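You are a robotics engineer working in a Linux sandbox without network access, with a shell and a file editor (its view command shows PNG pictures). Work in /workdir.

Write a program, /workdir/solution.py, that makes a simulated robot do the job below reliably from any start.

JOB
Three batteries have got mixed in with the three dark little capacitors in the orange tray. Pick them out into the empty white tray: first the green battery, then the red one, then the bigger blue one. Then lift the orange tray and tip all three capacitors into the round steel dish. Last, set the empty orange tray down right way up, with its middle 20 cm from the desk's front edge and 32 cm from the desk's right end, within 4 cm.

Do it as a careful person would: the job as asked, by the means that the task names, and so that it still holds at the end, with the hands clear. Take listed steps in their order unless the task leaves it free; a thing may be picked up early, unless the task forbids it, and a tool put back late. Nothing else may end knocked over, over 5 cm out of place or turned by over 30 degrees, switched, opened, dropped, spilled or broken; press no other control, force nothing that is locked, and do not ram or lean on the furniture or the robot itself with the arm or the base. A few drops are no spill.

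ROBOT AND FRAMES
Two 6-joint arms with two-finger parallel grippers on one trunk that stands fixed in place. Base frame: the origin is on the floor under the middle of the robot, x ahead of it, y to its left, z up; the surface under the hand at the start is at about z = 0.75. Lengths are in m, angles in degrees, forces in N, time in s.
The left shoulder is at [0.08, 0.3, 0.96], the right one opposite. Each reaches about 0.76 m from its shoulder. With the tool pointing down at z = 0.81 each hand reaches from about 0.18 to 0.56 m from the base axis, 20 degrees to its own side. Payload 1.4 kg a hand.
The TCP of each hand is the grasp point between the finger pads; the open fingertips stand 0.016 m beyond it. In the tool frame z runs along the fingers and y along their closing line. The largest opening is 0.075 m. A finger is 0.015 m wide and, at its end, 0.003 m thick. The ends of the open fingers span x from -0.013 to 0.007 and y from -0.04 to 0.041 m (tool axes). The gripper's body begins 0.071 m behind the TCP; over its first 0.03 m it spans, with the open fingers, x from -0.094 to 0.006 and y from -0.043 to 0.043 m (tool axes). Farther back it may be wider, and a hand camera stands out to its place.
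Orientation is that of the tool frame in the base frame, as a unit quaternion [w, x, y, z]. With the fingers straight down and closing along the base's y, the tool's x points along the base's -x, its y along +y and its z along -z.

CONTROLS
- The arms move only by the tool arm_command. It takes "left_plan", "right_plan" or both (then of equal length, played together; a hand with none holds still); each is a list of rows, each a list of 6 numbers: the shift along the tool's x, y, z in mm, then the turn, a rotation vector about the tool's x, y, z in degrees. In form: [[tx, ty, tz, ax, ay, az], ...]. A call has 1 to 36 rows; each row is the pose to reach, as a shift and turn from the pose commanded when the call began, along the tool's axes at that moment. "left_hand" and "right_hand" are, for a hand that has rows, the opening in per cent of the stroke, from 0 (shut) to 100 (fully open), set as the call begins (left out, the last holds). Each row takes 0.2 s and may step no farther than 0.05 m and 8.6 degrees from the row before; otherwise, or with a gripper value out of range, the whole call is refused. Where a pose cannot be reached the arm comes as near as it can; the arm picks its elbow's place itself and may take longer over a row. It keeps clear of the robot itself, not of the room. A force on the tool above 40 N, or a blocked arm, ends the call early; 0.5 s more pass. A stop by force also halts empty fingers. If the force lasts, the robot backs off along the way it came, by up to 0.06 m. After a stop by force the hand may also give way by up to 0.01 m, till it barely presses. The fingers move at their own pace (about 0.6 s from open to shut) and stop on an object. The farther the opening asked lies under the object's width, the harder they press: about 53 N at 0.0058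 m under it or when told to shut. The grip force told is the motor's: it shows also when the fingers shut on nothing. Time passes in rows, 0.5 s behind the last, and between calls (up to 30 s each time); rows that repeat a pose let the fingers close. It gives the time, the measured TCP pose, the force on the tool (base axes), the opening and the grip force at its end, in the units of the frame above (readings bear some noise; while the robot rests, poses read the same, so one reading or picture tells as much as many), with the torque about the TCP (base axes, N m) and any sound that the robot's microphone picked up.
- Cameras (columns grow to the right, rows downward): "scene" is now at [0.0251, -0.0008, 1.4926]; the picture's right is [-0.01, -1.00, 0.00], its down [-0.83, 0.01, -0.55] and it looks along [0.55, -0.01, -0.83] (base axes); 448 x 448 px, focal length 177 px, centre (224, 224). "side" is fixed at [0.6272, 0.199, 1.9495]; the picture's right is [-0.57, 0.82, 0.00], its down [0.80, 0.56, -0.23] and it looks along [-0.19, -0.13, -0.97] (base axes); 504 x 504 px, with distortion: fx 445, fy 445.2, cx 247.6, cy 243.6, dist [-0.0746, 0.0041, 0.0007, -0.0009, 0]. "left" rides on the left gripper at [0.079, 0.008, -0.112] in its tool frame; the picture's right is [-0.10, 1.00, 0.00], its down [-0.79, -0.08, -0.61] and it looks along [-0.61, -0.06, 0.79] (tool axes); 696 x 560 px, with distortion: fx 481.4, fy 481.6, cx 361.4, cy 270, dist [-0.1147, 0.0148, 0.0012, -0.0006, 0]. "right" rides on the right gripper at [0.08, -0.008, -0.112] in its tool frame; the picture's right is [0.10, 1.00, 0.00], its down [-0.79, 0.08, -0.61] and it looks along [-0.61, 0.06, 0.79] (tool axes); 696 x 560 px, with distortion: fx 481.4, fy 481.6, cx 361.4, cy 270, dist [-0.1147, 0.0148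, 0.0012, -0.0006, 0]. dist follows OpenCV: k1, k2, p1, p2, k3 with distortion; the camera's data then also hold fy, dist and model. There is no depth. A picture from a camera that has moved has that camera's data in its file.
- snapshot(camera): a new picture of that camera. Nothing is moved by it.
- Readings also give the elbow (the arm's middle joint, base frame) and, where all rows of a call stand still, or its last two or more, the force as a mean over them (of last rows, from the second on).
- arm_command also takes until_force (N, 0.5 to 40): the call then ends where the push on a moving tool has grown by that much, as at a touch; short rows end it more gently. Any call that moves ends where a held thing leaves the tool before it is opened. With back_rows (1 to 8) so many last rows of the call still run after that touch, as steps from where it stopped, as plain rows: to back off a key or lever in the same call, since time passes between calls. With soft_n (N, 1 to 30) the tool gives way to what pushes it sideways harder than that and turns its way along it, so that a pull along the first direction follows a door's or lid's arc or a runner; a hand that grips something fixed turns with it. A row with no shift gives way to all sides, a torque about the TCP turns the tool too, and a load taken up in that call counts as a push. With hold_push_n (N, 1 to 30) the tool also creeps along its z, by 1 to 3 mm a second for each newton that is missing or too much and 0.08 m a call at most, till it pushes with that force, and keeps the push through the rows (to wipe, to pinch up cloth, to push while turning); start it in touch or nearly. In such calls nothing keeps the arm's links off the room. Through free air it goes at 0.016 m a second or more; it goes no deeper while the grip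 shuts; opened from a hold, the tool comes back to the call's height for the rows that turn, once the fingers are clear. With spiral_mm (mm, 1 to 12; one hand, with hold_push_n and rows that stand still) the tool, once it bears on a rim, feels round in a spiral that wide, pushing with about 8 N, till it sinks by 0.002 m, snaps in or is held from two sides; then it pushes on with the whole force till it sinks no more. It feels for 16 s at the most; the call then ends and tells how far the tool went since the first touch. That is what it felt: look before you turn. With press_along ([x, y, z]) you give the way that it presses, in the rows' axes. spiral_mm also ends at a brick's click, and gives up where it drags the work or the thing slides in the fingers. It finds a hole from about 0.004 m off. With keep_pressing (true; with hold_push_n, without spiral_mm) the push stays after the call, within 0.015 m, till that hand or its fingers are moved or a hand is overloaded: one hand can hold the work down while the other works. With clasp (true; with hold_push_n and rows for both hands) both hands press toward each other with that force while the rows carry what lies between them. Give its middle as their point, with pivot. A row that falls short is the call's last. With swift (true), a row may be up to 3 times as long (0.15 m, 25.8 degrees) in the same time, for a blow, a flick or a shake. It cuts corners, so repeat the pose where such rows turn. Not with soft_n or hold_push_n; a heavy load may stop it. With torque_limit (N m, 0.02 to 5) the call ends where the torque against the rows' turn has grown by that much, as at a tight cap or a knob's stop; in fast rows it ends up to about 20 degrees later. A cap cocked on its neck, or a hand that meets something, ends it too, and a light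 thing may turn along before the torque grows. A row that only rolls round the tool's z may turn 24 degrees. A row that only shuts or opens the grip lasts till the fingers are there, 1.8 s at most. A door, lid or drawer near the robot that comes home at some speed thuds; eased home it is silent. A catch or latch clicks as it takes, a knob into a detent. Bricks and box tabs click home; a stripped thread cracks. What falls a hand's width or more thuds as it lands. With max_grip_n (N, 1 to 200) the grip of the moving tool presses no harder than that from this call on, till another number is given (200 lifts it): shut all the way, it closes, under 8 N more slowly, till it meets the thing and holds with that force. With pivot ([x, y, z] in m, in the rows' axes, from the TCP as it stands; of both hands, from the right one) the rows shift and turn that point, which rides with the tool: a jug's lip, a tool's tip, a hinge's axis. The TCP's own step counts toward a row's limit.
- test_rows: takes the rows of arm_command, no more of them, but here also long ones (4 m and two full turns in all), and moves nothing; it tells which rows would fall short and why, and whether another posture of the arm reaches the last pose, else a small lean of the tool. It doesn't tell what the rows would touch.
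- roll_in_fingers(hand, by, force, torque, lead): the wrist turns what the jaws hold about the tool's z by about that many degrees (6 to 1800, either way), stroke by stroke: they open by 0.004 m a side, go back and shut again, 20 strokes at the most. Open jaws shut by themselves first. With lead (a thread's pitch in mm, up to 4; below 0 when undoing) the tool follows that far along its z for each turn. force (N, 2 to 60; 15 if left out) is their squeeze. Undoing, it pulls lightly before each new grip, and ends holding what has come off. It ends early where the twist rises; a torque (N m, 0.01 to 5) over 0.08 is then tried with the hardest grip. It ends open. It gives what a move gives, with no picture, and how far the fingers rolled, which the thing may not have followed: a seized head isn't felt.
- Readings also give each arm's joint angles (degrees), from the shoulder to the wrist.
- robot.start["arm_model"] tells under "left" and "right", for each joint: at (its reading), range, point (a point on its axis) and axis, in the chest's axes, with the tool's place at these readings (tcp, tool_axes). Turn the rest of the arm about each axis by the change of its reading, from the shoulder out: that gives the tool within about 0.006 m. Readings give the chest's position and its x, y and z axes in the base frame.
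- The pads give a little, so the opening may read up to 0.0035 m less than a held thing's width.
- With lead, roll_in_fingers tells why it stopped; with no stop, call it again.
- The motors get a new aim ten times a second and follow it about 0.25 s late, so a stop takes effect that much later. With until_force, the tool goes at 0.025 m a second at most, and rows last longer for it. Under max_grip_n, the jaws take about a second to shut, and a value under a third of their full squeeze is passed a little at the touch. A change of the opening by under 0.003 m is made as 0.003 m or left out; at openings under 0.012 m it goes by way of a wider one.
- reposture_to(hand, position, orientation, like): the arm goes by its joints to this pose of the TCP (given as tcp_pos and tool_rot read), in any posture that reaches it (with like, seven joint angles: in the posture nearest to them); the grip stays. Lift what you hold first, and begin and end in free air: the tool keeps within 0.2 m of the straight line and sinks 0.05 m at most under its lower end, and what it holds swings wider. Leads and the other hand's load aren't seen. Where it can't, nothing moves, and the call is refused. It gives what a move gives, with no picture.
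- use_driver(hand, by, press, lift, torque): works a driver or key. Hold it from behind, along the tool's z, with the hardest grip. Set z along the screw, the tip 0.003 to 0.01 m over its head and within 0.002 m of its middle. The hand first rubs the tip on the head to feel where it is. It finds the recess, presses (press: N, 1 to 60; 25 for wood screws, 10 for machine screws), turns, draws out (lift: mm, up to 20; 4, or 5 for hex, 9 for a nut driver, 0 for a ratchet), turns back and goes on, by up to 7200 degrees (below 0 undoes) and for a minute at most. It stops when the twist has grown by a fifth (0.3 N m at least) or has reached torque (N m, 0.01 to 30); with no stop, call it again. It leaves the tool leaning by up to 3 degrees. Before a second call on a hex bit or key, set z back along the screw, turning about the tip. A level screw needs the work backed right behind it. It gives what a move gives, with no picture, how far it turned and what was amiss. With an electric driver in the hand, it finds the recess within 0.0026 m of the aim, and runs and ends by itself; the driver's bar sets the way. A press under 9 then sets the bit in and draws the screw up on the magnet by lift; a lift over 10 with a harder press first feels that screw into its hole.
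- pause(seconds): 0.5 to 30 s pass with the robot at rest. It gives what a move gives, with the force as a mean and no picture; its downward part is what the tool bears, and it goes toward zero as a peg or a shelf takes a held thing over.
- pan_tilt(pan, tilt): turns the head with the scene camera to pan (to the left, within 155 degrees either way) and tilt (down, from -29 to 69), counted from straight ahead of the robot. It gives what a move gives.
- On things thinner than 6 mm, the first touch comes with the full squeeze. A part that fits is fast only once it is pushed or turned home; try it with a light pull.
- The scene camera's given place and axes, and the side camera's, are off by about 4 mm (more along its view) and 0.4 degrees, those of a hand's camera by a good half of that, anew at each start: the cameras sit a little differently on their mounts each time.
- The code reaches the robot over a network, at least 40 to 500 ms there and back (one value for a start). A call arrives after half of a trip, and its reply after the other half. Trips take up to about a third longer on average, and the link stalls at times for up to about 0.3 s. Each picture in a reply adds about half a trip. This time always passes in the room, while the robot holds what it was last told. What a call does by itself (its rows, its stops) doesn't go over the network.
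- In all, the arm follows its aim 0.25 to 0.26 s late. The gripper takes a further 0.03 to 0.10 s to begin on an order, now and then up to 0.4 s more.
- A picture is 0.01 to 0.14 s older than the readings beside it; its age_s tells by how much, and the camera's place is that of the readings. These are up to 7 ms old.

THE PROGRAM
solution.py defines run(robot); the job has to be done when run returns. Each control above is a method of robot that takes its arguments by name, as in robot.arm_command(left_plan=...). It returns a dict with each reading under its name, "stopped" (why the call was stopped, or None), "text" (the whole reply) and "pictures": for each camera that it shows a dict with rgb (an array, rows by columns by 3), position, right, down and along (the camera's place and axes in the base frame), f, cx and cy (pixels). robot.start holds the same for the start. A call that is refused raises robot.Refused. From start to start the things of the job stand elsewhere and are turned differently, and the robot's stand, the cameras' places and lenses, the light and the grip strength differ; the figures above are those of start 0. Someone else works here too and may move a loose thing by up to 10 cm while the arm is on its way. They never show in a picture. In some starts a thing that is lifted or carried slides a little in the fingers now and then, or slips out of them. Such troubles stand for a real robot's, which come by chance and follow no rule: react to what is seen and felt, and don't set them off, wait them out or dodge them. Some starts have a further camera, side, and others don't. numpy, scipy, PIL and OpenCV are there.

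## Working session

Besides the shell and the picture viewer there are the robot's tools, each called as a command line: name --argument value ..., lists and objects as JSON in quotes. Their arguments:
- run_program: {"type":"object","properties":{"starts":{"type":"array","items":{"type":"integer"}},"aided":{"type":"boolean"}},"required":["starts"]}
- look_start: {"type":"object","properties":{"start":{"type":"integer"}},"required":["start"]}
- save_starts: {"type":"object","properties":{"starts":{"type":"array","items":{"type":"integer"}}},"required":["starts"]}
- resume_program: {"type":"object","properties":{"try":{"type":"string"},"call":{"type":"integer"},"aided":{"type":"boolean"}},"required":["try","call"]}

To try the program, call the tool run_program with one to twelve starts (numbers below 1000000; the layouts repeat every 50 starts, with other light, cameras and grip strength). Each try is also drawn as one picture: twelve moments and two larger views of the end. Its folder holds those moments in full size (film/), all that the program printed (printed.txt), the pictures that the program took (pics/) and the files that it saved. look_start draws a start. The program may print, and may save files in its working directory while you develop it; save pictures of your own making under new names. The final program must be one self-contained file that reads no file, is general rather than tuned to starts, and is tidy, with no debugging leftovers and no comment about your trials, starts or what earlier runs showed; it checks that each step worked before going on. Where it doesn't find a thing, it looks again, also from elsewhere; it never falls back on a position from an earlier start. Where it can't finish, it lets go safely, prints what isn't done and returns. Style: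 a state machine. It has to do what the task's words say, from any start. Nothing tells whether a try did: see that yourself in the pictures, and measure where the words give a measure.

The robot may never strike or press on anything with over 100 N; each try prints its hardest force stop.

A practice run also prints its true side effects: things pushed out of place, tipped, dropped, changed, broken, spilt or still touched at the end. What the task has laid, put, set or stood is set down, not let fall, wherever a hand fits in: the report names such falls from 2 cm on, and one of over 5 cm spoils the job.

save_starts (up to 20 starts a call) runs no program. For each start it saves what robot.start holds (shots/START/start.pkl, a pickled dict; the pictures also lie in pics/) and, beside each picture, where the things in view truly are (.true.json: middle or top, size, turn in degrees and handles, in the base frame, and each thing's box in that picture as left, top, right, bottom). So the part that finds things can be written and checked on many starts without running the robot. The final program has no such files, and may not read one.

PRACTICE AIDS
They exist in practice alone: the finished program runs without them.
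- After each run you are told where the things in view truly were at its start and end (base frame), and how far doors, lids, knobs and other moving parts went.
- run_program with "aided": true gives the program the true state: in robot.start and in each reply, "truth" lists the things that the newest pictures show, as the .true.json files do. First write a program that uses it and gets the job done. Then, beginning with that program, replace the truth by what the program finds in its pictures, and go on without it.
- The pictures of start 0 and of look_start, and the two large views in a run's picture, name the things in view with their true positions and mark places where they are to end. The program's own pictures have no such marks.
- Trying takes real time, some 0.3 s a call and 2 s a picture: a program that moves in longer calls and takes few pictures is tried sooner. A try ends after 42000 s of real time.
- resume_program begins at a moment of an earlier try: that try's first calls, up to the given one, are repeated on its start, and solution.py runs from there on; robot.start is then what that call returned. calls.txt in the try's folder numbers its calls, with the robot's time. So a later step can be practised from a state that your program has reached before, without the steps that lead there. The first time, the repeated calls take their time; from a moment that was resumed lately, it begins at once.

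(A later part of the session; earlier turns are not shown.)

run_program --starts '[160,161,162,163,164,165,166,167,168,169,170,171]' --aided false

```text
start 160: the program ran to its end; ended at 404 s after 205 calls; force stops 0; side effects: none; picture: runs/042_start160/film.png
truly, at the start (base frame, m): small battery middle [0.505, 0.19, 0.759], turned 0.0 degrees; battery tray middle [0.512, 0.426, 0.758], turned -148.0 degrees; small battery middle [0.505, 0.15, 0.759], turned 0.0 degrees; aa battery middle [0.505, 0.11, 0.761], turned 0.0 degrees; capacitor tray middle [0.52, 0.15, 0.76], turned -90.0 degrees; steel parts dish middle [0.459, -0.035, 0.771], turned 10.0 degrees; capacitor middle [0.555, 0.199, 0.759], turned -90.0 degrees; capacitor middle [0.555, 0.114, 0.76], turned -90.0 degrees; bare desk strip top [0.48, 0.02, 0.75], turned -90.0 degrees; power resistor middle [0.686, -0.358, 0.758], turned -84.0 degrees; glass fuse middle [0.692, -0.252, 0.757], turned -98.0 degrees; power resistor middle [0.73, -0.36, 0.758], turned -89.0 degrees; blown fuse middle [0.732, -0.254, 0.757], turned -88.0 degrees; parts tray middle [0.735, -0.32, 0.758], turned -92.0 degrees; precision screwdriver middle [0.723, -0.471, 0.756], turned -6.0 degrees; case screw middle [0.702, 0.108, 0.756], turned 50.0 degrees
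truly, at the end (base frame, m): small battery middle [0.509, 0.459, 0.759], turned 0.0 degrees; battery tray middle [0.512, 0.426, 0.758], turned -148.0 degrees; small battery middle [0.505, 0.428, 0.759], turned 1.0 degrees; aa battery middle [0.498, 0.394, 0.761], turned 1.0 degrees; capacitor tray middle [0.548, -0.229, 0.76], turned -94.0 degrees; steel parts dish middle [0.459, -0.035, 0.771], turned 10.0 degrees; capacitor middle [0.449, -0.004, 0.769], turned -122.0 degrees; capacitor middle [0.476, -0.01, 0.768], turned 121.0 degrees; capacitor middle [0.481, 0.003, 0.77], turned -42.0 degrees; bare desk strip top [0.48, 0.02, 0.75], turned -90.0 degrees
The job is done.

start 161: the program ran to its end; ended at 203 s after 137 calls; force stops 0; side effects: none; picture: runs/042_start161/film.png
truly, at the start (base frame, m): small battery middle [0.505, 0.19, 0.759], turned 0.0 degrees; battery tray middle [0.503, 0.352, 0.758], turned 112.0 degrees; small battery middle [0.505, 0.15, 0.759], turned 0.0 degrees; aa battery middle [0.505, 0.11, 0.761], turned 0.0 degrees; capacitor tray middle [0.52, 0.15, 0.76], turned -90.0 degrees; steel parts dish middle [0.444, -0.041, 0.771], turned -87.0 degrees; capacitor middle [0.555, 0.199, 0.759], turned -90.0 degrees; capacitor middle [0.555, 0.114, 0.76], turned -90.0 degrees; bare desk strip top [0.48, 0.02, 0.75], turned -90.0 degrees; power resistor middle [0.686, -0.358, 0.758], turned -84.0 degrees; glass fuse middle [0.692, -0.252, 0.757], turned -98.0 degrees; power resistor middle [0.73, -0.36, 0.758], turned -89.0 degrees; blown fuse middle [0.732, -0.254, 0.757], turned -88.0 degrees; parts tray middle [0.735, -0.32, 0.758], turned -92.0 degrees; precision screwdriver middle [0.723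, -0.471, 0.756], turned -6.0 degrees; case screw middle [0.702, 0.108, 0.756], turned 50.0 degrees
truly, at the end (base frame, m): small battery middle [0.508, 0.384, 0.759], turned 4.0 degrees; battery tray middle [0.503, 0.352, 0.758], turned 112.0 degrees; small battery middle [0.501, 0.355, 0.759], turned 3.0 degrees; aa battery middle [0.498, 0.32, 0.761], turned 3.0 degrees; capacitor tray middle [0.561, -0.248, 0.76], turned -91.0 degrees; steel parts dish middle [0.441, -0.047, 0.771], turned -78.0 degrees; capacitor middle [0.404, -0.011, 0.769], turned -138.0 degrees; capacitor middle [0.439, -0.035, 0.779], turned -80.0 degrees; capacitor middle [0.465, -0.005, 0.77], turned -24.0 degrees; bare desk strip top [0.48, 0.02, 0.75], turned -90.0 degrees
truly, parts that move: computer power button slides from 0 (shut) to 2 (open) mm: -0 at the start, -0 to -0 on the way, -0 at the end
The job is done.

start 162: the program ran to its end; ended at 181 s after 105 calls; force stops 0; side effects: none; picture: runs/042_start162/film.png
truly, at the start (base frame, m): small battery middle [0.455, 0.24, 0.759], turned 0.0 degrees; battery tray middle [0.452, 0.475, 0.758], turned 83.0 degrees; small battery middle [0.455, 0.2, 0.759], turned 0.0 degrees; aa battery middle [0.455, 0.16, 0.761], turned 0.0 degrees; capacitor tray middle [0.47, 0.2, 0.76], turned -90.0 degrees; steel parts dish middle [0.418, 0.018, 0.771], turned -171.0 degrees; capacitor middle [0.505, 0.249, 0.759], turned -90.0 degrees; capacitor middle [0.505, 0.164, 0.76], turned -90.0 degrees; bare desk strip top [0.43, 0.07, 0.75], turned -90.0 degrees; power resistor middle [0.636, -0.308, 0.758], turned -84.0 degrees; glass fuse middle [0.642, -0.202, 0.757], turned -98.0 degrees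; precision screwdriver middle [0.673, -0.421, 0.756], turned -6.0 degrees; power resistor middle [0.68, -0.31, 0.758], turned -89.0 degrees; parts tray middle [0.685, -0.27, 0.758], turned -92.0 degrees; blown fuse middle [0.682, -0.204, 0.757], turned -88.0 degrees; precision screwdriver middle [0.683, -0.454, 0.756], turned 3.0 degrees
truly, at the end (base frame, m): small battery middle [0.442, 0.508, 0.759], turned 1.0 degrees; battery tray middle [0.452, 0.475, 0.758], turned 83.0 degrees; small battery middle [0.446, 0.476, 0.759], turned 1.0 degrees; aa battery middle [0.442, 0.443, 0.761], turned 2.0 degrees; capacitor tray middle [0.509, -0.181, 0.76], turned -89.0 degrees; steel parts dish middle [0.418, 0.018, 0.771], turned -171.0 degrees; capacitor middle [0.394, 0.045, 0.769], turned 49.0 degrees; capacitor middle [0.4, 0.019, 0.768], turned -38.0 degrees; capacitor middle [0.428, 0.027, 0.77], turned -7.0 degrees; bare desk strip top [0.43, 0.07, 0.75], turned -90.0 degrees; plastic jug middle [0.534, 0.737, 0.818], turned -10.0 degrees; computer power button middle [0.605, 0.597, 1.121], slid to -0.0 (shut 0.0, open 0.002)
truly, parts that move: computer power button slides from 0 (shut) to 2 (open) mm: -0 at the start, -0 to -0 on the way, -0 at the end
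The job is done.

start 163: the program ran to its end; ended at 290 s after 180 calls; force stops 0; side effects: none; picture: runs/042_start163/film.png
truly, at the start (base frame, m): small battery middle [0.505, 0.24, 0.759], turned 0.0 degrees; battery tray middle [0.525, 0.427, 0.758], turned -174.0 degrees; small battery middle [0.505, 0.2, 0.759], turned 0.0 degrees; aa battery middle [0.505, 0.16, 0.761], turned 0.0 degrees; capacitor tray middle [0.52, 0.2, 0.76], turned -90.0 degrees; steel parts dish middle [0.522, 0.0, 0.771], turned -88.0 degrees; capacitor middle [0.555, 0.249, 0.759], turned -90.0 degrees; capacitor middle [0.558, 0.209, 0.758], turned -90.0 degrees; capacitor middle [0.555, 0.164, 0.76], turned -90.0 degrees; bare desk strip top [0.48, 0.07, 0.75], turned -90.0 degrees; power resistor middle [0.686, -0.308, 0.758], turned -84.0 degrees; glass fuse middle [0.692, -0.202, 0.757], turned -98.0 degrees; precision screwdriver middle [0.723, -0.421, 0.756], turned -6.0 degrees; power resistor middle [0.73, -0.31, 0.758], turned -89.0 degrees; parts tray middle [0.735, -0.27, 0.758], turned -92.0 degrees; blown fuse middle [0.732, -0.204, 0.757], turned -88.0 degrees
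truly, at the end (base frame, m): small battery middle [0.526, 0.459, 0.759], turned 1.0 degrees; battery tray middle [0.527, 0.428, 0.758], turned -174.0 degrees; small battery middle [0.526, 0.423, 0.759], turned 1.0 degrees; aa battery middle [0.518, 0.382, 0.761], turned 1.0 degrees; capacitor tray middle [0.559, -0.195, 0.76], turned -94.0 degrees; steel parts dish middle [0.531, -0.008, 0.771], turned -91.0 degrees; capacitor middle [0.496, 0.033, 0.769], turned -138.0 degrees; capacitor middle [0.495, 0.007, 0.768], turned -24.0 degrees; capacitor middle [0.545, -0.006, 0.77], turned -14.0 degrees; bare desk strip top [0.48, 0.07, 0.75], turned -90.0 degrees
truly, parts that move: computer power button slides from 0 (shut) to 2 (open) mm: -0 at the start, -0 to -0 on the way, -0 at the end
Trouble: the right arm was stopped in row 5 (right hand): the held thing left the tool; the commanded pose is now the measured one
Trouble: the right arm was stopped in row 5 (right hand): the held thing left the tool; the commanded pose is now the measured one
The job is done.

start 164: the program ran to its end; ended at 233 s after 137 calls; force stops 0; side effects: none; picture: runs/042_start164/film.png
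truly, at the start (base frame, m): small battery middle [0.505, 0.19, 0.759], turned 0.0 degrees; battery tray middle [0.511, 0.413, 0.758], turned -57.0 degrees; small battery middle [0.505, 0.15, 0.759], turned 0.0 degrees; aa battery middle [0.505, 0.11, 0.761], turned 0.0 degrees; capacitor tray middle [0.52, 0.15, 0.76], turned -90.0 degrees; steel parts dish middle [0.438, -0.043, 0.771], turned 96.0 degrees; capacitor middle [0.555, 0.199, 0.759], turned -90.0 degrees; capacitor middle [0.558, 0.159, 0.758], turned -90.0 degrees; capacitor middle [0.555, 0.114, 0.76], turned -90.0 degrees; bare desk strip top [0.48, 0.02, 0.75], turned -90.0 degrees; power resistor middle [0.686, -0.358, 0.758], turned -84.0 degrees; glass fuse middle [0.692, -0.252, 0.757], turned -98.0 degrees; power resistor middle [0.73, -0.36, 0.758], turned -89.0 degrees; blown fuse middle [0.732, -0.254, 0.757], turned -88.0 degrees; parts tray middle [0.735, -0.32, 0.758], turned -92.0 degrees; precision screwdriver middle [0.723, -0.471, 0.756], turned -6.0 degrees
truly, at the end (base frame, m): small battery middle [0.515, 0.446, 0.759], turned 2.0 degrees; battery tray middle [0.511, 0.413, 0.758], turned -57.0 degrees; small battery middle [0.503, 0.414, 0.759], turned 2.0 degrees; aa battery middle [0.502, 0.38, 0.761], turned 2.0 degrees; capacitor tray middle [0.555, -0.224, 0.76], turned -75.0 degrees; steel parts dish middle [0.438, -0.043, 0.771], turned 96.0 degrees; capacitor middle [0.422, -0.028, 0.769], turned 99.0 degrees; capacitor middle [0.432, 0.002, 0.768], turned -48.0 degrees; capacitor middle [0.476, -0.014, 0.77], turned -54.0 degrees; bare desk strip top [0.48, 0.02, 0.75], turned -90.0 degrees
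The job is done.

start 165: the program ran to its end; ended at 190 s after 132 calls; force stops 0; side effects: none; picture: runs/042_start165/film.png
truly, at the start (base frame, m): small battery middle [0.455, 0.19, 0.759], turned 0.0 degrees; battery tray middle [0.457, 0.392, 0.758], turned 155.0 degrees; small battery middle [0.455, 0.15, 0.759], turned 0.0 degrees; aa battery middle [0.455, 0.11, 0.761], turned 0.0 degrees; capacitor tray middle [0.47, 0.15, 0.76], turned -90.0 degrees; steel parts dish middle [0.47, -0.037, 0.771], turned -165.0 degrees; capacitor middle [0.505, 0.199, 0.759], turned -90.0 degrees; capacitor middle [0.508, 0.159, 0.758], turned -90.0 degrees; capacitor middle [0.505, 0.114, 0.76], turned -90.0 degrees; bare desk strip top [0.43, 0.02, 0.75], turned -90.0 degrees; power resistor middle [0.636, -0.358, 0.758], turned -84.0 degrees; glass fuse middle [0.642, -0.252, 0.757], turned -98.0 degrees; blown fuse middle [0.682, -0.254, 0.757], turned -88.0 degrees; power resistor middle [0.68, -0.36, 0.758], turned -89.0 degrees; parts tray middle [0.685, -0.32, 0.758], turned -92.0 degrees; precision screwdriver middle [0.673, -0.471, 0.756], turned -6.0 degrees
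truly, at the end (base frame, m): small battery middle [0.452, 0.424, 0.759], turned 0.0 degrees; battery tray middle [0.457, 0.392, 0.758], turned 155.0 degrees; small battery middle [0.453, 0.391, 0.759], turned -1.0 degrees; aa battery middle [0.45, 0.368, 0.761], turned 1.0 degrees; capacitor tray middle [0.504, -0.223, 0.76], turned -95.0 degrees; steel parts dish middle [0.468, -0.035, 0.771], turned -168.0 degrees; capacitor middle [0.463, -0.029, 0.769], turned 116.0 degrees; capacitor middle [0.444, -0.036, 0.779], turned -150.0 degrees; capacitor middle [0.494, -0.015, 0.77], turned -10.0 degrees; bare desk strip top [0.43, 0.02, 0.75], turned -90.0 degrees; plastic jug middle [0.534, 0.687, 0.818], turned -10.0 degrees; computer power button middle [0.605, 0.547, 1.121], slid to -0.0 (shut 0.0, open 0.002)
truly, parts that move: computer power button slides from 0 (shut) to 2 (open) mm: -0 at the start, -0 to -0 on the way, -0 at the end
The job is done.

start 166: the program ran to its end; ended at 216 s after 136 calls; force stops 0; side effects: none; picture: runs/042_start166/film.png
truly, at the start (base frame, m): small battery middle [0.505, 0.19, 0.759], turned 0.0 degrees; battery tray middle [0.503, 0.348, 0.758], turned 121.0 degrees; small battery middle [0.505, 0.15, 0.759], turned 0.0 degrees; aa battery middle [0.505, 0.11, 0.761], turned 0.0 degrees; capacitor tray middle [0.52, 0.15, 0.76], turned -90.0 degrees; steel parts dish middle [0.466, -0.028, 0.771], turned -83.0 degrees; capacitor middle [0.555, 0.199, 0.759], turned -90.0 degrees; capacitor middle [0.555, 0.114, 0.76], turned -90.0 degrees; bare desk strip top [0.48, 0.02, 0.75], turned -90.0 degrees; power resistor middle [0.686, -0.358, 0.758], turned -84.0 degrees; glass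 fuse middle [0.692, -0.252, 0.757], turned -98.0 degrees; power resistor middle [0.73, -0.36, 0.758], turned -89.0 degrees; blown fuse middle [0.732, -0.254, 0.757], turned -88.0 degrees; parts tray middle [0.735, -0.32, 0.758], turned -92.0 degrees; precision screwdriver middle [0.723, -0.471, 0.756], turned -6.0 degrees; case screw middle [0.702, 0.108, 0.756], turned 50.0 degrees
truly, at the end (base frame, m): small battery middle [0.507, 0.38, 0.759], turned 1.0 degrees; battery tray middle [0.503, 0.348, 0.758], turned 121.0 degrees; small battery middle [0.5, 0.348, 0.759], turned 0.0 degrees; aa battery middle [0.495, 0.313, 0.761], turned 0.0 degrees; capacitor tray middle [0.553, -0.233, 0.76], turned -88.0 degrees; steel parts dish middle [0.466, -0.028, 0.771], turned -83.0 degrees; capacitor middle [0.452, -0.006, 0.769], turned 158.0 degrees; capacitor middle [0.472, -0.001, 0.768], turned -79.0 degrees; capacitor middle [0.512, -0.006, 0.77], turned -70.0 degrees; bare desk strip top [0.48, 0.02, 0.75], turned -90.0 degrees
truly, parts that move: computer power button slides from 0 (shut) to 2 (open) mm: -0 at the start, -0 to -0 on the way, -0 at the end
The job is done.

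start 167: the program ran to its end; ended at 172 s after 112 calls; force stops 0; side effects: none; picture: runs/042_start167/film.png
truly, at the start (base frame, m): small battery middle [0.455, 0.19, 0.759], turned 0.0 degrees; battery tray middle [0.47, 0.343, 0.758], turned 174.0 degrees; small battery middle [0.455, 0.15, 0.759], turned 0.0 degrees; aa battery middle [0.455, 0.11, 0.761], turned 0.0 degrees; capacitor tray middle [0.47, 0.15, 0.76], turned -90.0 degrees; steel parts dish middle [0.42, -0.041, 0.771], turned 22.0 degrees; capacitor middle [0.505, 0.199, 0.759], turned -90.0 degrees; capacitor middle [0.508, 0.159, 0.758], turned -90.0 degrees; capacitor middle [0.505, 0.114, 0.76], turned -90.0 degrees; bare desk strip top [0.43, 0.02, 0.75], turned -90.0 degrees; power resistor middle [0.636, -0.358, 0.758], turned -84.0 degrees; glass fuse middle [0.642, -0.252, 0.757], turned -98.0 degrees; power resistor middle [0.68, -0.36, 0.758], turned -89.0 degrees; blown fuse middle [0.682, -0.254, 0.757], turned -88.0 degrees; parts tray middle [0.685, -0.32, 0.758], turned -92.0 degrees; precision screwdriver middle [0.673, -0.471, 0.756], turned -6.0 degrees
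truly, at the end (base frame, m): small battery middle [0.468, 0.378, 0.759], turned 0.0 degrees; battery tray middle [0.471, 0.342, 0.758], turned 174.0 degrees; small battery middle [0.468, 0.337, 0.759], turned -1.0 degrees; aa battery middle [0.459, 0.303, 0.761], turned 0.0 degrees; capacitor tray middle [0.48, -0.229, 0.76], turned -105.0 degrees; steel parts dish middle [0.42, -0.041, 0.771], turned 22.0 degrees; capacitor middle [0.427, -0.007, 0.769], turned -162.0 degrees; capacitor middle [0.42, -0.024, 0.77], turned -47.0 degrees; capacitor middle [0.44, 0.007, 0.77], turned -21.0 degrees; bare desk strip top [0.43, 0.02, 0.75], turned -90.0 degrees; plastic jug middle [0.534, 0.687, 0.818], turned -10.0 degrees
The job is done.

start 168: the program ran to its end; ended at 231 s after 137 calls; force stops 0; side effects: none; picture: runs/042_start168/film.png
truly, at the start (base frame, m): small battery middle [0.555, 0.19, 0.759], turned 0.0 degrees; battery tray middle [0.552, 0.404, 0.758], turned 61.0 degrees; small battery middle [0.555, 0.15, 0.759], turned 0.0 degrees; aa battery middle [0.555, 0.11, 0.761], turned 0.0 degrees; capacitor tray middle [0.57, 0.15, 0.76], turned -90.0 degrees; steel parts dish middle [0.558, -0.024, 0.771], turned -177.0 degrees; capacitor middle [0.605, 0.199, 0.759], turned -90.0 degrees; capacitor middle [0.605, 0.114, 0.76], turned -90.0 degrees; bare desk strip top [0.53, 0.02, 0.75], turned -90.0 degrees; power resistor middle [0.736, -0.358, 0.758], turned -84.0 degrees; glass fuse middle [0.742, -0.252, 0.757], turned -98.0 degrees; power resistor middle [0.78, -0.36, 0.758], turned -89.0 degrees; blown fuse middle [0.782, -0.254, 0.757], turned -88.0 degrees; parts tray middle [0.785, -0.32, 0.758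], turned -92.0 degrees; precision screwdriver middle [0.773, -0.471, 0.756], turned -6.0 degrees; case screw middle [0.752, 0.108, 0.756], turned 50.0 degrees
truly, at the end (base frame, m): small battery middle [0.548, 0.436, 0.759], turned -2.0 degrees; battery tray middle [0.552, 0.404, 0.758], turned 61.0 degrees; small battery middle [0.544, 0.401, 0.759], turned -2.0 degrees; aa battery middle [0.548, 0.37, 0.761], turned -2.0 degrees; capacitor tray middle [0.599, -0.238, 0.76], turned -89.0 degrees; steel parts dish middle [0.558, -0.024, 0.771], turned -177.0 degrees; capacitor middle [0.541, -0.016, 0.769], turned 151.0 degrees; capacitor middle [0.524, 0.014, 0.768], turned -121.0 degrees; capacitor middle [0.562, 0.022, 0.77], turned 14.0 degrees; bare desk strip top [0.53, 0.02, 0.75], turned -90.0 degrees
truly, parts that move: computer power button slides from 0 (shut) to 2 (open) mm: -0 at the start, -0 to -0 on the way, -0 at the end
The job is done.

start 169: the program ran to its end; ended at 203 s after 138 calls; force stops 0; side effects: none; picture: runs/042_start169/film.png
truly, at the start (base frame, m): small battery middle [0.505, 0.19, 0.759], turned 0.0 degrees; battery tray middle [0.505, 0.325, 0.758], turned 99.0 degrees; small battery middle [0.505, 0.15, 0.759], turned 0.0 degrees; aa battery middle [0.505, 0.11, 0.761], turned 0.0 degrees; capacitor tray middle [0.52, 0.15, 0.76], turned -90.0 degrees; steel parts dish middle [0.445, -0.057, 0.771], turned 86.0 degrees; capacitor middle [0.555, 0.199, 0.759], turned -90.0 degrees; capacitor middle [0.555, 0.114, 0.76], turned -90.0 degrees; bare desk strip top [0.48, 0.02, 0.75], turned -90.0 degrees; power resistor middle [0.686, -0.358, 0.758], turned -84.0 degrees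; glass fuse middle [0.692, -0.252, 0.757], turned -98.0 degrees; power resistor middle [0.73, -0.36, 0.758], turned -89.0 degrees; blown fuse middle [0.732, -0.254, 0.757], turned -88.0 degrees; parts tray middle [0.735, -0.32, 0.758], turned -92.0 degrees; precision screwdriver middle [0.723, -0.471, 0.756], turned -6.0 degrees; case screw middle [0.702, 0.108, 0.756], turned 50.0 degrees
truly, at the end (base frame, m): small battery middle [0.501, 0.361, 0.759], turned -1.0 degrees; battery tray middle [0.505, 0.325, 0.758], turned 99.0 degrees; small battery middle [0.503, 0.327, 0.759], turned -1.0 degrees; aa battery middle [0.494, 0.292, 0.761], turned -1.0 degrees; capacitor tray middle [0.57, -0.242, 0.76], turned -90.0 degrees; steel parts dish middle [0.445, -0.057, 0.771], turned 86.0 degrees; capacitor middle [0.411, -0.032, 0.783], turned 105.0 degrees; capacitor middle [0.439, -0.005, 0.768], turned -169.0 degrees; capacitor middle [0.457, -0.014, 0.77], turned -3.0 degrees; bare desk strip top [0.48, 0.02, 0.75], turned -90.0 degrees
The job is done.

start 170: the program ran to its end; ended at 239 s after 159 calls; force stops 0; side effects: none; picture: runs/042_start170/film.png
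truly, at the start (base frame, m): small battery middle [0.505, 0.14, 0.759], turned 0.0 degrees; battery tray middle [0.508, 0.337, 0.758], turned -62.0 degrees; small battery middle [0.505, 0.1, 0.759], turned 0.0 degrees; aa battery middle [0.505, 0.06, 0.761], turned 0.0 degrees; capacitor tray middle [0.52, 0.1, 0.76], turned -90.0 degrees; steel parts dish middle [0.449, -0.095, 0.771], turned 94.0 degrees; capacitor middle [0.555, 0.149, 0.759], turned -90.0 degrees; capacitor middle [0.558, 0.109, 0.758], turned -90.0 degrees; capacitor middle [0.555, 0.064, 0.76], turned -90.0 degrees; bare desk strip top [0.48, -0.03, 0.75], turned -90.0 degrees; glass fuse middle [0.692, -0.302, 0.757], turned -98.0 degrees; power resistor middle [0.686, -0.408, 0.758], turned -84.0 degrees; parts tray middle [0.735, -0.37, 0.758], turned -92.0 degrees; power resistor middle [0.73, -0.41, 0.758], turned -89.0 degrees; plastic jug middle [0.584, 0.637, 0.818], turned -10.0 degrees; precision screwdriver middle [0.723, -0.521, 0.756], turned -6.0 degrees
truly, at the end (base frame, m): small battery middle [0.514, 0.372, 0.759], turned 0.0 degrees; battery tray middle [0.508, 0.337, 0.758], turned -62.0 degrees; small battery middle [0.503, 0.34, 0.759], turned 0.0 degrees; aa battery middle [0.5, 0.309, 0.761], turned 0.0 degrees; capacitor tray middle [0.557, -0.269, 0.76], turned -74.0 degrees; steel parts dish middle [0.449, -0.095, 0.771], turned 94.0 degrees; capacitor middle [0.443, -0.109, 0.769], turned 23.0 degrees; capacitor middle [0.433, -0.054, 0.768], turned 157.0 degrees; capacitor middle [0.49, -0.076, 0.77], turned -43.0 degrees; bare desk strip top [0.48, -0.03, 0.75], turned -90.0 degrees; plastic jug middle [0.584, 0.637, 0.818], turned -10.0 degrees
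truly, parts that move: computer power button slides from 0 (shut) to 2 (open) mm: -0 at the start, -0 to -0 on the way, -0 at the end
Trouble: the right arm was stopped in row 5 (right hand): the held thing left the tool; the commanded pose is now the measured one
The job is done.

start 171: the program ran to its end; ended at 224 s after 144 calls; force stops 0; side effects: none; picture: runs/042_start171/film.png
truly, at the start (base frame, m): small battery middle [0.555, 0.24, 0.759], turned 0.0 degrees; battery tray middle [0.551, 0.42, 0.758], turned -153.0 degrees; small battery middle [0.555, 0.2, 0.759], turned 0.0 degrees; aa battery middle [0.555, 0.16, 0.761], turned 0.0 degrees; capacitor tray middle [0.57, 0.2, 0.76], turned -90.0 degrees; steel parts dish middle [0.569, -0.002, 0.771], turned -3.0 degrees; capacitor middle [0.605, 0.249, 0.759], turned -90.0 degrees; capacitor middle [0.608, 0.209, 0.758], turned -90.0 degrees; capacitor middle [0.605, 0.164, 0.76], turned -90.0 degrees; bare desk strip top [0.53, 0.07, 0.75], turned -90.0 degrees; power resistor middle [0.736, -0.308, 0.758], turned -84.0 degrees; glass fuse middle [0.742, -0.202, 0.757], turned -98.0 degrees; precision screwdriver middle [0.773, -0.421, 0.756], turned -6.0 degrees; case screw middle [0.752, 0.158, 0.756], turned 50.0 degrees; power resistor middle [0.78, -0.31, 0.758], turned -89.0 degrees; parts tray middle [0.785, -0.27, 0.758], turned -92.0 degrees
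truly, at the end (base frame, m): small battery middle [0.549, 0.452, 0.759], turned -3.0 degrees; battery tray middle [0.551, 0.42, 0.758], turned -153.0 degrees; small battery middle [0.544, 0.417, 0.759], turned -3.0 degrees; aa battery middle [0.549, 0.379, 0.761], turned -3.0 degrees; capacitor tray middle [0.59, -0.206, 0.76], turned -164.0 degrees; steel parts dish middle [0.583, -0.059, 0.771], turned -5.0 degrees; capacitor middle [0.603, -0.071, 0.769], turned -107.0 degrees; capacitor middle [0.602, -0.104, 0.768], turned -145.0 degrees; capacitor middle [0.558, -0.061, 0.77], turned -180.0 degrees; bare desk strip top [0.53, 0.07, 0.75], turned -90.0 degrees
truly, parts that move: computer power button slides from 0 (shut) to 2 (open) mm: -0 at the start, -0 to -0 on the way, -0 at the end
Not done: tipping all the capacitors into the dish
```

View /workdir/runs/042_start171/film.png

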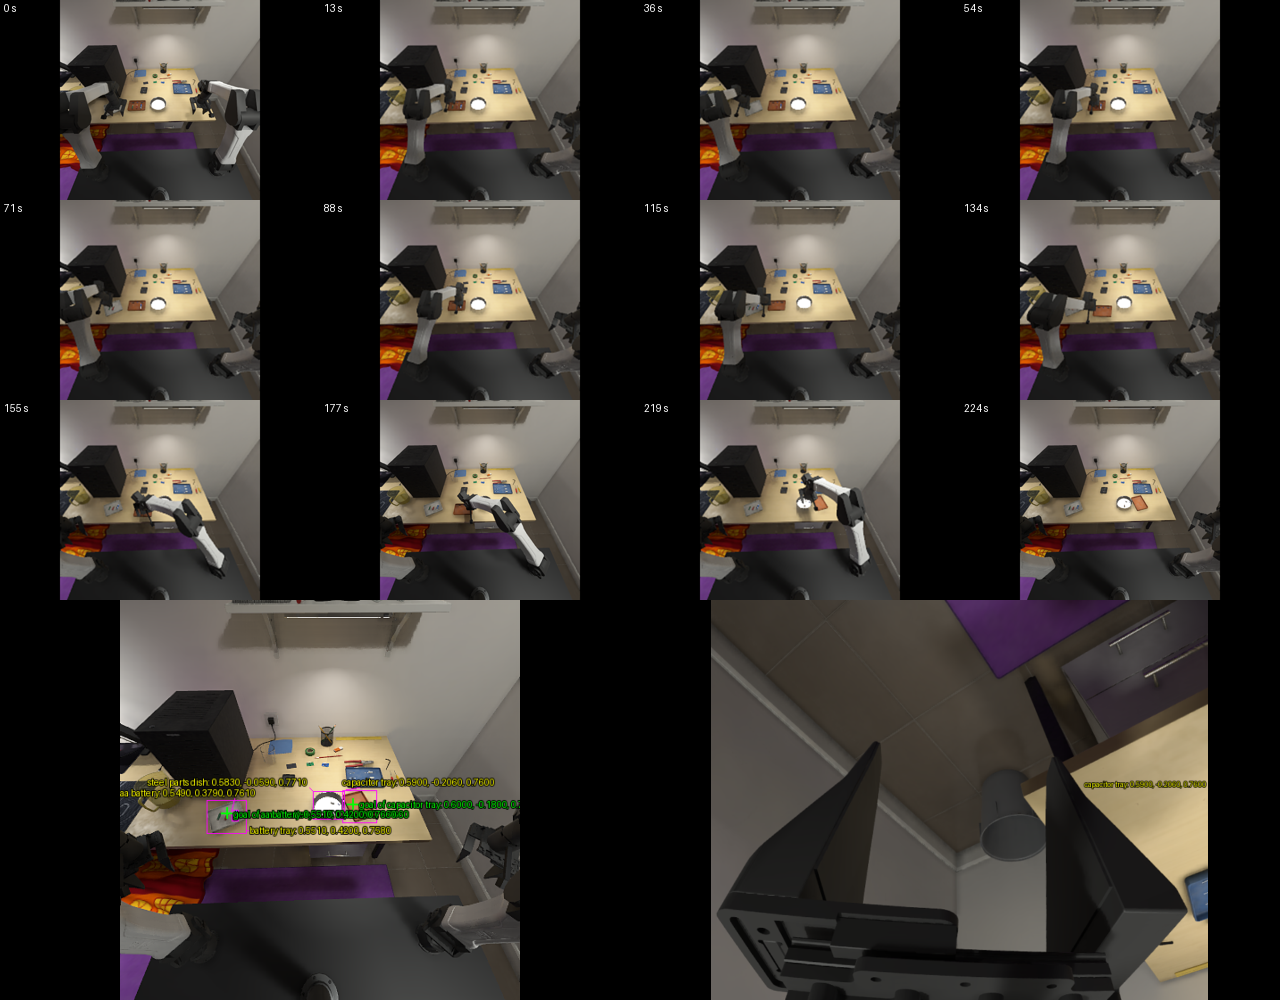

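```bash
cd /workdir; ls runs/042_start171/pics | tr '\n' ' '; echo; cut -c1-110 runs/042_start171/calls.txt | sed -n 60,150p; cat dev/debug.py
```

```text
000_left.json 000_left.png 000_right.json 000_right.png 000_scene.json 000_scene.png 000_side.json 000_side.png 004_scene.json 004_scene.png 006_left.json 006_left.png 009_left.json 009_left.png 023_left.json 023_left.png 026_left.json 026_left.png 033_left.json 033_left.png 036_left.json 036_left.png 038_left.json 038_left.png 053_left.json 053_left.png 055_left.json 055_left.png 063_left.json 063_left.png 065_left.json 065_left.png 068_left.json 068_left.png 080_left.json 080_left.png 082_left.json 082_left.png 090_left.json 090_left.png 092_left.json 092_left.png 095_left.json 095_left.png 097_left.json 097_left.png 111_left.json 111_left.png 112_scene.json 112_scene.png 114_left.json 114_left.png 123_left.json 123_left.png 125_scene.json 125_scene.png 127_right.json 127_right.png 130_right.json 130_right.png 132_right.json 132_right.png 148_right.json 148_right.png 149_scene.json 149_scene.png 151_scene.json 151_scene.png 158_right.json 158_right.png 166_right.json 166_right.png 169_right.json 169_right.png 171_scene.json 171_scene.png 172_scene.json 172_scene.png 
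60 83.7 s arm_command
61 84.8 s arm_command
62 85.9 s arm_command
63 87.6 s arm_command
64 89.2 s arm_command
65 89.4 s snapshot
66 92.2 s arm_command
67 92.4 s snapshot
68 94.9 s arm_command
69 96.8 s arm_command
70 97.9 s arm_command
71 99.6 s arm_command
72 101.2 s arm_command
73 101.4 s snapshot
74 105.4 s arm_command
75 105.6 s snapshot
76 108.4 s arm_command
77 108.5 s snapshot
78 110.9 s arm_command
79 111.1 s snapshot
80 113.1 s arm_command
81 115.0 s arm_command
82 116.1 s arm_command
83 117.1 s arm_command
84 118.2 s arm_command
85 119.3 s arm_command
86 120.4 s arm_command
87 121.5 s arm_command
88 123.2 s arm_command
89 124.7 s arm_command
90 126.4 s arm_command
91 126.6 s snapshot
92 126.9 s snapshot
93 132.3 s arm_command
94 132.5 s snapshot
95 134.2 s arm_command
96 136.0 s arm_command
97 137.1 s arm_command
98 138.8 s arm_command
99 140.4 s arm_command
100 142.8 s arm_command
101 143.0 s snapshot
102 146.4 s arm_command
103 146.6 s snapshot
104 152.5 s arm_command
105 152.7 s snapshot
106 155.3 s arm_command
107 155.5 s snapshot
108 157.9 s arm_command
109 158.1 s snapshot
110 159.8 s arm_command
111 161.7 s arm_command
112 162.9 s arm_command
113 164.0 s arm_command
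114 165.1 s arm_command
115 166.3 s arm_command
116 167.3 s arm_command
117 168.4 s arm_command
118 169.6 s arm_command
119 170.6 s arm_command
120 172.3 s arm_command
121 174.1 s arm_command
122 175.8 s arm_command
123 176.0 s snapshot
124 176.5 s snapshot
125 182.8 s arm_command
126 183.0 s snapshot
127 191.0 s arm_command
128 192.1 s arm_command
129 194.5 s arm_command
130 197.8 s arm_command
131 201.9 s arm_command
132 202.1 s snapshot
133 203.7 s arm_command
134 205.6 s arm_command
135 206.7 s arm_command
136 208.3 s arm_command
137 210.0 s arm_command
138 213.3 s arm_command
139 213.5 s snapshot
140 218.7 s arm_command
141 218.9 s snapshot
142 222.8 s arm_command
143 223.0 s snapshot
144 223.9 s snapshot


import pickle, time
np.set_printoptions(precision=1, suppress=True, linewidth=200)
DBG = []
CALLS = []
def dbg(*a):
    DBG.append(' '.join(str(x) for x in a))
def dbg_move(arm, n):
    r, t = arm.reply, arm.tool
    dbg(f"  #{len(CALLS)} {arm.side[0]} n{n} t{r['clock']} aim{arm.aim[:3,3]*1e3} lag{(t[:3,3]-arm.aim[:3,3])*1e3} {turn_vector(t[:3,:3]@arm.aim[:3,:3].T)} w{arm.opening*1e3:.1f} F{np.array(r[arm.side+'_wrist_force'])} m{arm.linkage.margin(arm.aim):.0f}", r['stopped'] or '')
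class Recorder:
    def __init__(s, robot):
        s.r = robot; s.start = robot.start; s.Refused = robot.Refused; s.truth = robot.start.get('truth')
    def __getattr__(s, name):
        def call(**kw):
            reply = getattr(s.r, name)(**kw)
            CALLS.append((name, kw, reply))
            if reply.get('truth'): s.truth = reply['truth']
            if name == 'snapshot': dbg(f"  #{len(CALLS)} snap", kw['camera'])
            return reply
        return call
def dbg_truth(robot, *names):
    for t in robot.truth or []:
        if t['name'] in names: dbg('    TRUE', t['name'], np.array(t['centre'])*1e3, t['yaw'], t['tilt'])
def dbg_sight(job, vessel, g):
    name={ORANGE:'capacitor tray',WHITE:'battery tray',DISH:'steel parts dish'}[vessel]
    t=[(np.array(t['centre'])*1e3,t['yaw'],t['tilt']) for t in job.robot.truth or [] if t['name']==name]
    dbg("   sight", vessel.name, g and f"{g.level[:2,3]*1e3} yaw {yaw_of(g.level):.1f} {'' if is_level(g.level) else f'LEAN {g.level[:3,2]*100} z{g.level[2,3]*1e3:.0f} '}s{g.score:.2f} d{g.doubt*1e3:.1f} e{g.errors*(1,1,1e3)}", 'TRUE', *(t[0] if t else ()))
def dbg_parts(job, seen):
    t=[f"{np.array(t['centre'])*1e3}{t['yaw']:.0f}" for t in job.robot.truth or [] if t['name'] in ('small battery','aa battery')]
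    dbg("   parts", *[f"{p.name[0]}{job.lying[p][:2,3]*1e3}{yaw_of(job.lying[p]):.0f}" for p in seen], 'TRUE', *t)
def dbg_pour(job):
    if job.robot.truth:
        job.robot.snapshot(camera='scene'); T=job.robot.truth
        tr=[t for t in T if t['name']=='capacitor tray']; d=[t for t in T if t['name']=='steel parts dish']
        if d: job.true_dish=d[0]
        if not tr or not hasattr(job,'true_dish'): return
        plan=job.arm.aim@inv(job.hold); c=apply(plan,(0,0,.01)); F=turn((0,0,bearing(plan[:3,2]))); D=np.array((*job.true_dish['centre'][:2],.75))
        e=((tr[0]['centre']-D)-(c-job.room.places[DISH][:3,3]))@F
        dbg("   POURERR",job.arm.side[0],e*1e3,'tilt',tr[0]['tilt'],round(np.degrees(np.arccos(plan[2,2]))),'gap',round(tr[0]['foot_top_z'][0]*1e3-792),'dish',D[:2]*1e3,'lag',((job.arm.tool-job.arm.aim)[:3,3]@F)*1e3,'err',job.arm.errors*(1,1,1e3),
            'caps',*[np.r_[((np.array(t['centre'])-D)@F)*1e3].round() for t in T if t['name']=='capacitor'])
def dbg_half(job):
    if not job.robot.truth: return
    dbg_pour(job)
    move=job.arm.move
    def split(*tools,**k):
        del job.arm.move
        n=1+int(np.argmin([abs((t@inv(job.hold))[2,2]-.17) for t in tools]))
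        move(*tools[:n],**k); dbg_pour(job); move(*tools[n:],**k)
    job.arm.move=split
def dbg_save(robot):
    open('dbg.txt', 'w').write('\n'.join(DBG) + '\n')
    pickle.dump((robot.start, CALLS), open('log.pkl', 'wb'))
_run = run
def run(robot):
    robot = Recorder(robot)
    try:
        (globals().get('experiment') or _run)(robot)
    finally:
        dbg_save(robot)
```

```bash
cd /workdir; cp solution.py dev/clean_042.py; grep -n '#D$' src/p7_job.py | cut -c1-190; ./build.sh debug
```

```text
43:        dbg_sight(self, vessel, sighting)  #D
76:        dbg_parts(self, seen)  #D
179:        dbg("SURVEY")  #D
194:        dbg("room", self.room.goal[:2, 3] * 1e3, [p[:2, 3] * 1e3 for p in self.room.places.values()], "specks", np.array(self.specks) * 1e3)  #D
208:        dbg("LOCATE", self.part.name)  #D
217:        dbg("PICK", part.name)  #D
236:        dbg("   pinch", np.array(pinch()[0]) * 1e3, round(opening * 1e3, 1), round(spare * 1e3, 1))  #D
255:        dbg("PLACE", part.name)  #D
280:                dbg("   grip", arm.side, round(worth, 2), grip is not None and (grip[:3, 3] * 1e3, grip[:3, 2] * 10))  #D
291:        dbg("TAKE TRAY")  #D
298:        dbg("   span", len(self.contents) and np.percentile(apply(inv(room.places[ORANGE]), self.contents)[:, 1], (0, 2, 98, 100)) * 1e3)  #D
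328:        dbg("POUR")  #D
335:        dbg("   pour", round(worth, 2), len(tools))  #D
343:        dbg_half(self)  #D
346:        dbg_pour(self)  #D
349:        dbg("   tipped", self.tipped, self.carried)  #D
355:        dbg("SET DOWN")  #D
361:        dbg("   spot", at_goal, spot[:2, 3] * 1e3, round(yaw_of(spot)))  #D
370:        dbg("CHECK TRAY")  #D
372:        dbg("   contents", area_of(self.contents))  #D
380:        dbg("CHECK FALLEN")  #D
387:        dbg("SEARCH")  #D
401:        dbg("REACH", arm.side, to_pick.max().round(2), over_home.max().round(2))  #D
411:        print("off goal", miss * 1e3)  #D
417:        dbg("RECOVER")  #D
456:            dbg("TROUBLE", repr(trouble), "" if isinstance(trouble, Trouble) else __import__("traceback").format_exc())  #D
1800 solution.py
```

run_program --starts '[171,160,163]' --aided true

```text
start 171: the program ran to its end; ended at 221 s after 141 calls; force stops 0; side effects: none; picture: runs/043_start171/film.png
truly, at the start (base frame, m): small battery middle [0.555, 0.24, 0.759], turned 0.0 degrees; battery tray middle [0.551, 0.42, 0.758], turned -153.0 degrees; small battery middle [0.555, 0.2, 0.759], turned 0.0 degrees; aa battery middle [0.555, 0.16, 0.761], turned 0.0 degrees; capacitor tray middle [0.57, 0.2, 0.76], turned -90.0 degrees; steel parts dish middle [0.569, -0.002, 0.771], turned -3.0 degrees; capacitor middle [0.605, 0.249, 0.759], turned -90.0 degrees; capacitor middle [0.608, 0.209, 0.758], turned -90.0 degrees; capacitor middle [0.605, 0.164, 0.76], turned -90.0 degrees; bare desk strip top [0.53, 0.07, 0.75], turned -90.0 degrees; power resistor middle [0.736, -0.308, 0.758], turned -84.0 degrees; glass fuse middle [0.742, -0.202, 0.757], turned -98.0 degrees; precision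 screwdriver middle [0.773, -0.421, 0.756], turned -6.0 degrees; case screw middle [0.752, 0.158, 0.756], turned 50.0 degrees; power resistor middle [0.78, -0.31, 0.758], turned -89.0 degrees; parts tray middle [0.785, -0.27, 0.758], turned -92.0 degrees
truly, at the end (base frame, m): small battery middle [0.546, 0.452, 0.759], turned -3.0 degrees; battery tray middle [0.551, 0.42, 0.758], turned -153.0 degrees; small battery middle [0.548, 0.419, 0.759], turned -3.0 degrees; aa battery middle [0.54, 0.385, 0.761], turned -3.0 degrees; capacitor tray middle [0.6, -0.183, 0.76], turned -88.0 degrees; steel parts dish middle [0.569, -0.002, 0.771], turned -3.0 degrees; capacitor middle [0.552, 0.042, 0.769], turned -162.0 degrees; capacitor middle [0.547, 0.034, 0.773], turned -61.0 degrees; capacitor middle [0.585, 0.03, 0.77], turned -1.0 degrees; bare desk strip top [0.53, 0.07, 0.75], turned -90.0 degrees
truly, parts that move: computer power button slides from 0 (shut) to 2 (open) mm: -0 at the start, -0 to -0 on the way, -0 at the end
off goal [-2.3  0.5]
The job is done.

start 160: the program ran to its end; ended at 251 s after 141 calls; force stops 0; side effects: none; picture: runs/043_start160/film.png
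truly, at the start (base frame, m): small battery middle [0.505, 0.19, 0.759], turned 0.0 degrees; battery tray middle [0.512, 0.426, 0.758], turned -148.0 degrees; small battery middle [0.505, 0.15, 0.759], turned 0.0 degrees; aa battery middle [0.505, 0.11, 0.761], turned 0.0 degrees; capacitor tray middle [0.52, 0.15, 0.76], turned -90.0 degrees; steel parts dish middle [0.459, -0.035, 0.771], turned 10.0 degrees; capacitor middle [0.555, 0.199, 0.759], turned -90.0 degrees; capacitor middle [0.555, 0.114, 0.76], turned -90.0 degrees; bare desk strip top [0.48, 0.02, 0.75], turned -90.0 degrees; power resistor middle [0.686, -0.358, 0.758], turned -84.0 degrees; glass fuse middle [0.692, -0.252, 0.757], turned -98.0 degrees; power resistor middle [0.73, -0.36, 0.758], turned -89.0 degrees; blown fuse middle [0.732, -0.254, 0.757], turned -88.0 degrees; parts tray middle [0.735, -0.32, 0.758], turned -92.0 degrees; precision screwdriver middle [0.723, -0.471, 0.756], turned -6.0 degrees; case screw middle [0.702, 0.108, 0.756], turned 50.0 degrees
truly, at the end (base frame, m): small battery middle [0.509, 0.454, 0.759], turned -1.0 degrees; battery tray middle [0.512, 0.426, 0.758], turned -148.0 degrees; small battery middle [0.504, 0.417, 0.759], turned 1.0 degrees; aa battery middle [0.51, 0.395, 0.761], turned 1.0 degrees; capacitor tray middle [0.554, -0.228, 0.76], turned -94.0 degrees; steel parts dish middle [0.459, -0.035, 0.771], turned 10.0 degrees; capacitor middle [0.461, 0.018, 0.769], turned 179.0 degrees; capacitor middle [0.415, -0.015, 0.768], turned -153.0 degrees; capacitor middle [0.455, -0.004, 0.77], turned -53.0 degrees; bare desk strip top [0.48, 0.02, 0.75], turned -90.0 degrees
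off goal [1.5 3.4]
The job is done.

start 163: the program ran to its end; ended at 263 s after 163 calls; force stops 0; side effects: none; picture: runs/043_start163/film.png
truly, at the start (base frame, m): small battery middle [0.505, 0.24, 0.759], turned 0.0 degrees; battery tray middle [0.525, 0.427, 0.758], turned -174.0 degrees; small battery middle [0.505, 0.2, 0.759], turned 0.0 degrees; aa battery middle [0.505, 0.16, 0.761], turned 0.0 degrees; capacitor tray middle [0.52, 0.2, 0.76], turned -90.0 degrees; steel parts dish middle [0.522, 0.0, 0.771], turned -88.0 degrees; capacitor middle [0.555, 0.249, 0.759], turned -90.0 degrees; capacitor middle [0.558, 0.209, 0.758], turned -90.0 degrees; capacitor middle [0.555, 0.164, 0.76], turned -90.0 degrees; bare desk strip top [0.48, 0.07, 0.75], turned -90.0 degrees; power resistor middle [0.686, -0.308, 0.758], turned -84.0 degrees; glass fuse middle [0.692, -0.202, 0.757], turned -98.0 degrees; precision screwdriver middle [0.723, -0.421, 0.756], turned -6.0 degrees; power resistor middle [0.73, -0.31, 0.758], turned -89.0 degrees; parts tray middle [0.735, -0.27, 0.758], turned -92.0 degrees; blown fuse middle [0.732, -0.204, 0.757], turned -88.0 degrees
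truly, at the end (base frame, m): small battery middle [0.525, 0.459, 0.759], turned 1.0 degrees; battery tray middle [0.526, 0.427, 0.758], turned -174.0 degrees; small battery middle [0.525, 0.422, 0.759], turned 1.0 degrees; aa battery middle [0.521, 0.382, 0.761], turned 1.0 degrees; capacitor tray middle [0.556, -0.194, 0.76], turned -79.0 degrees; steel parts dish middle [0.523, -0.011, 0.771], turned -76.0 degrees; capacitor middle [0.517, 0.028, 0.769], turned 150.0 degrees; capacitor middle [0.481, -0.007, 0.768], turned -31.0 degrees; capacitor middle [0.546, -0.012, 0.77], turned -9.0 degrees; bare desk strip top [0.48, 0.07, 0.75], turned -90.0 degrees
truly, parts that move: computer power button slides from 0 (shut) to 2 (open) mm: -0 at the start, -0 to -0 on the way, -0 at the end
Trouble: the blue battery is not found
off goal [ 6.7 -9.6]
The job is done.
```

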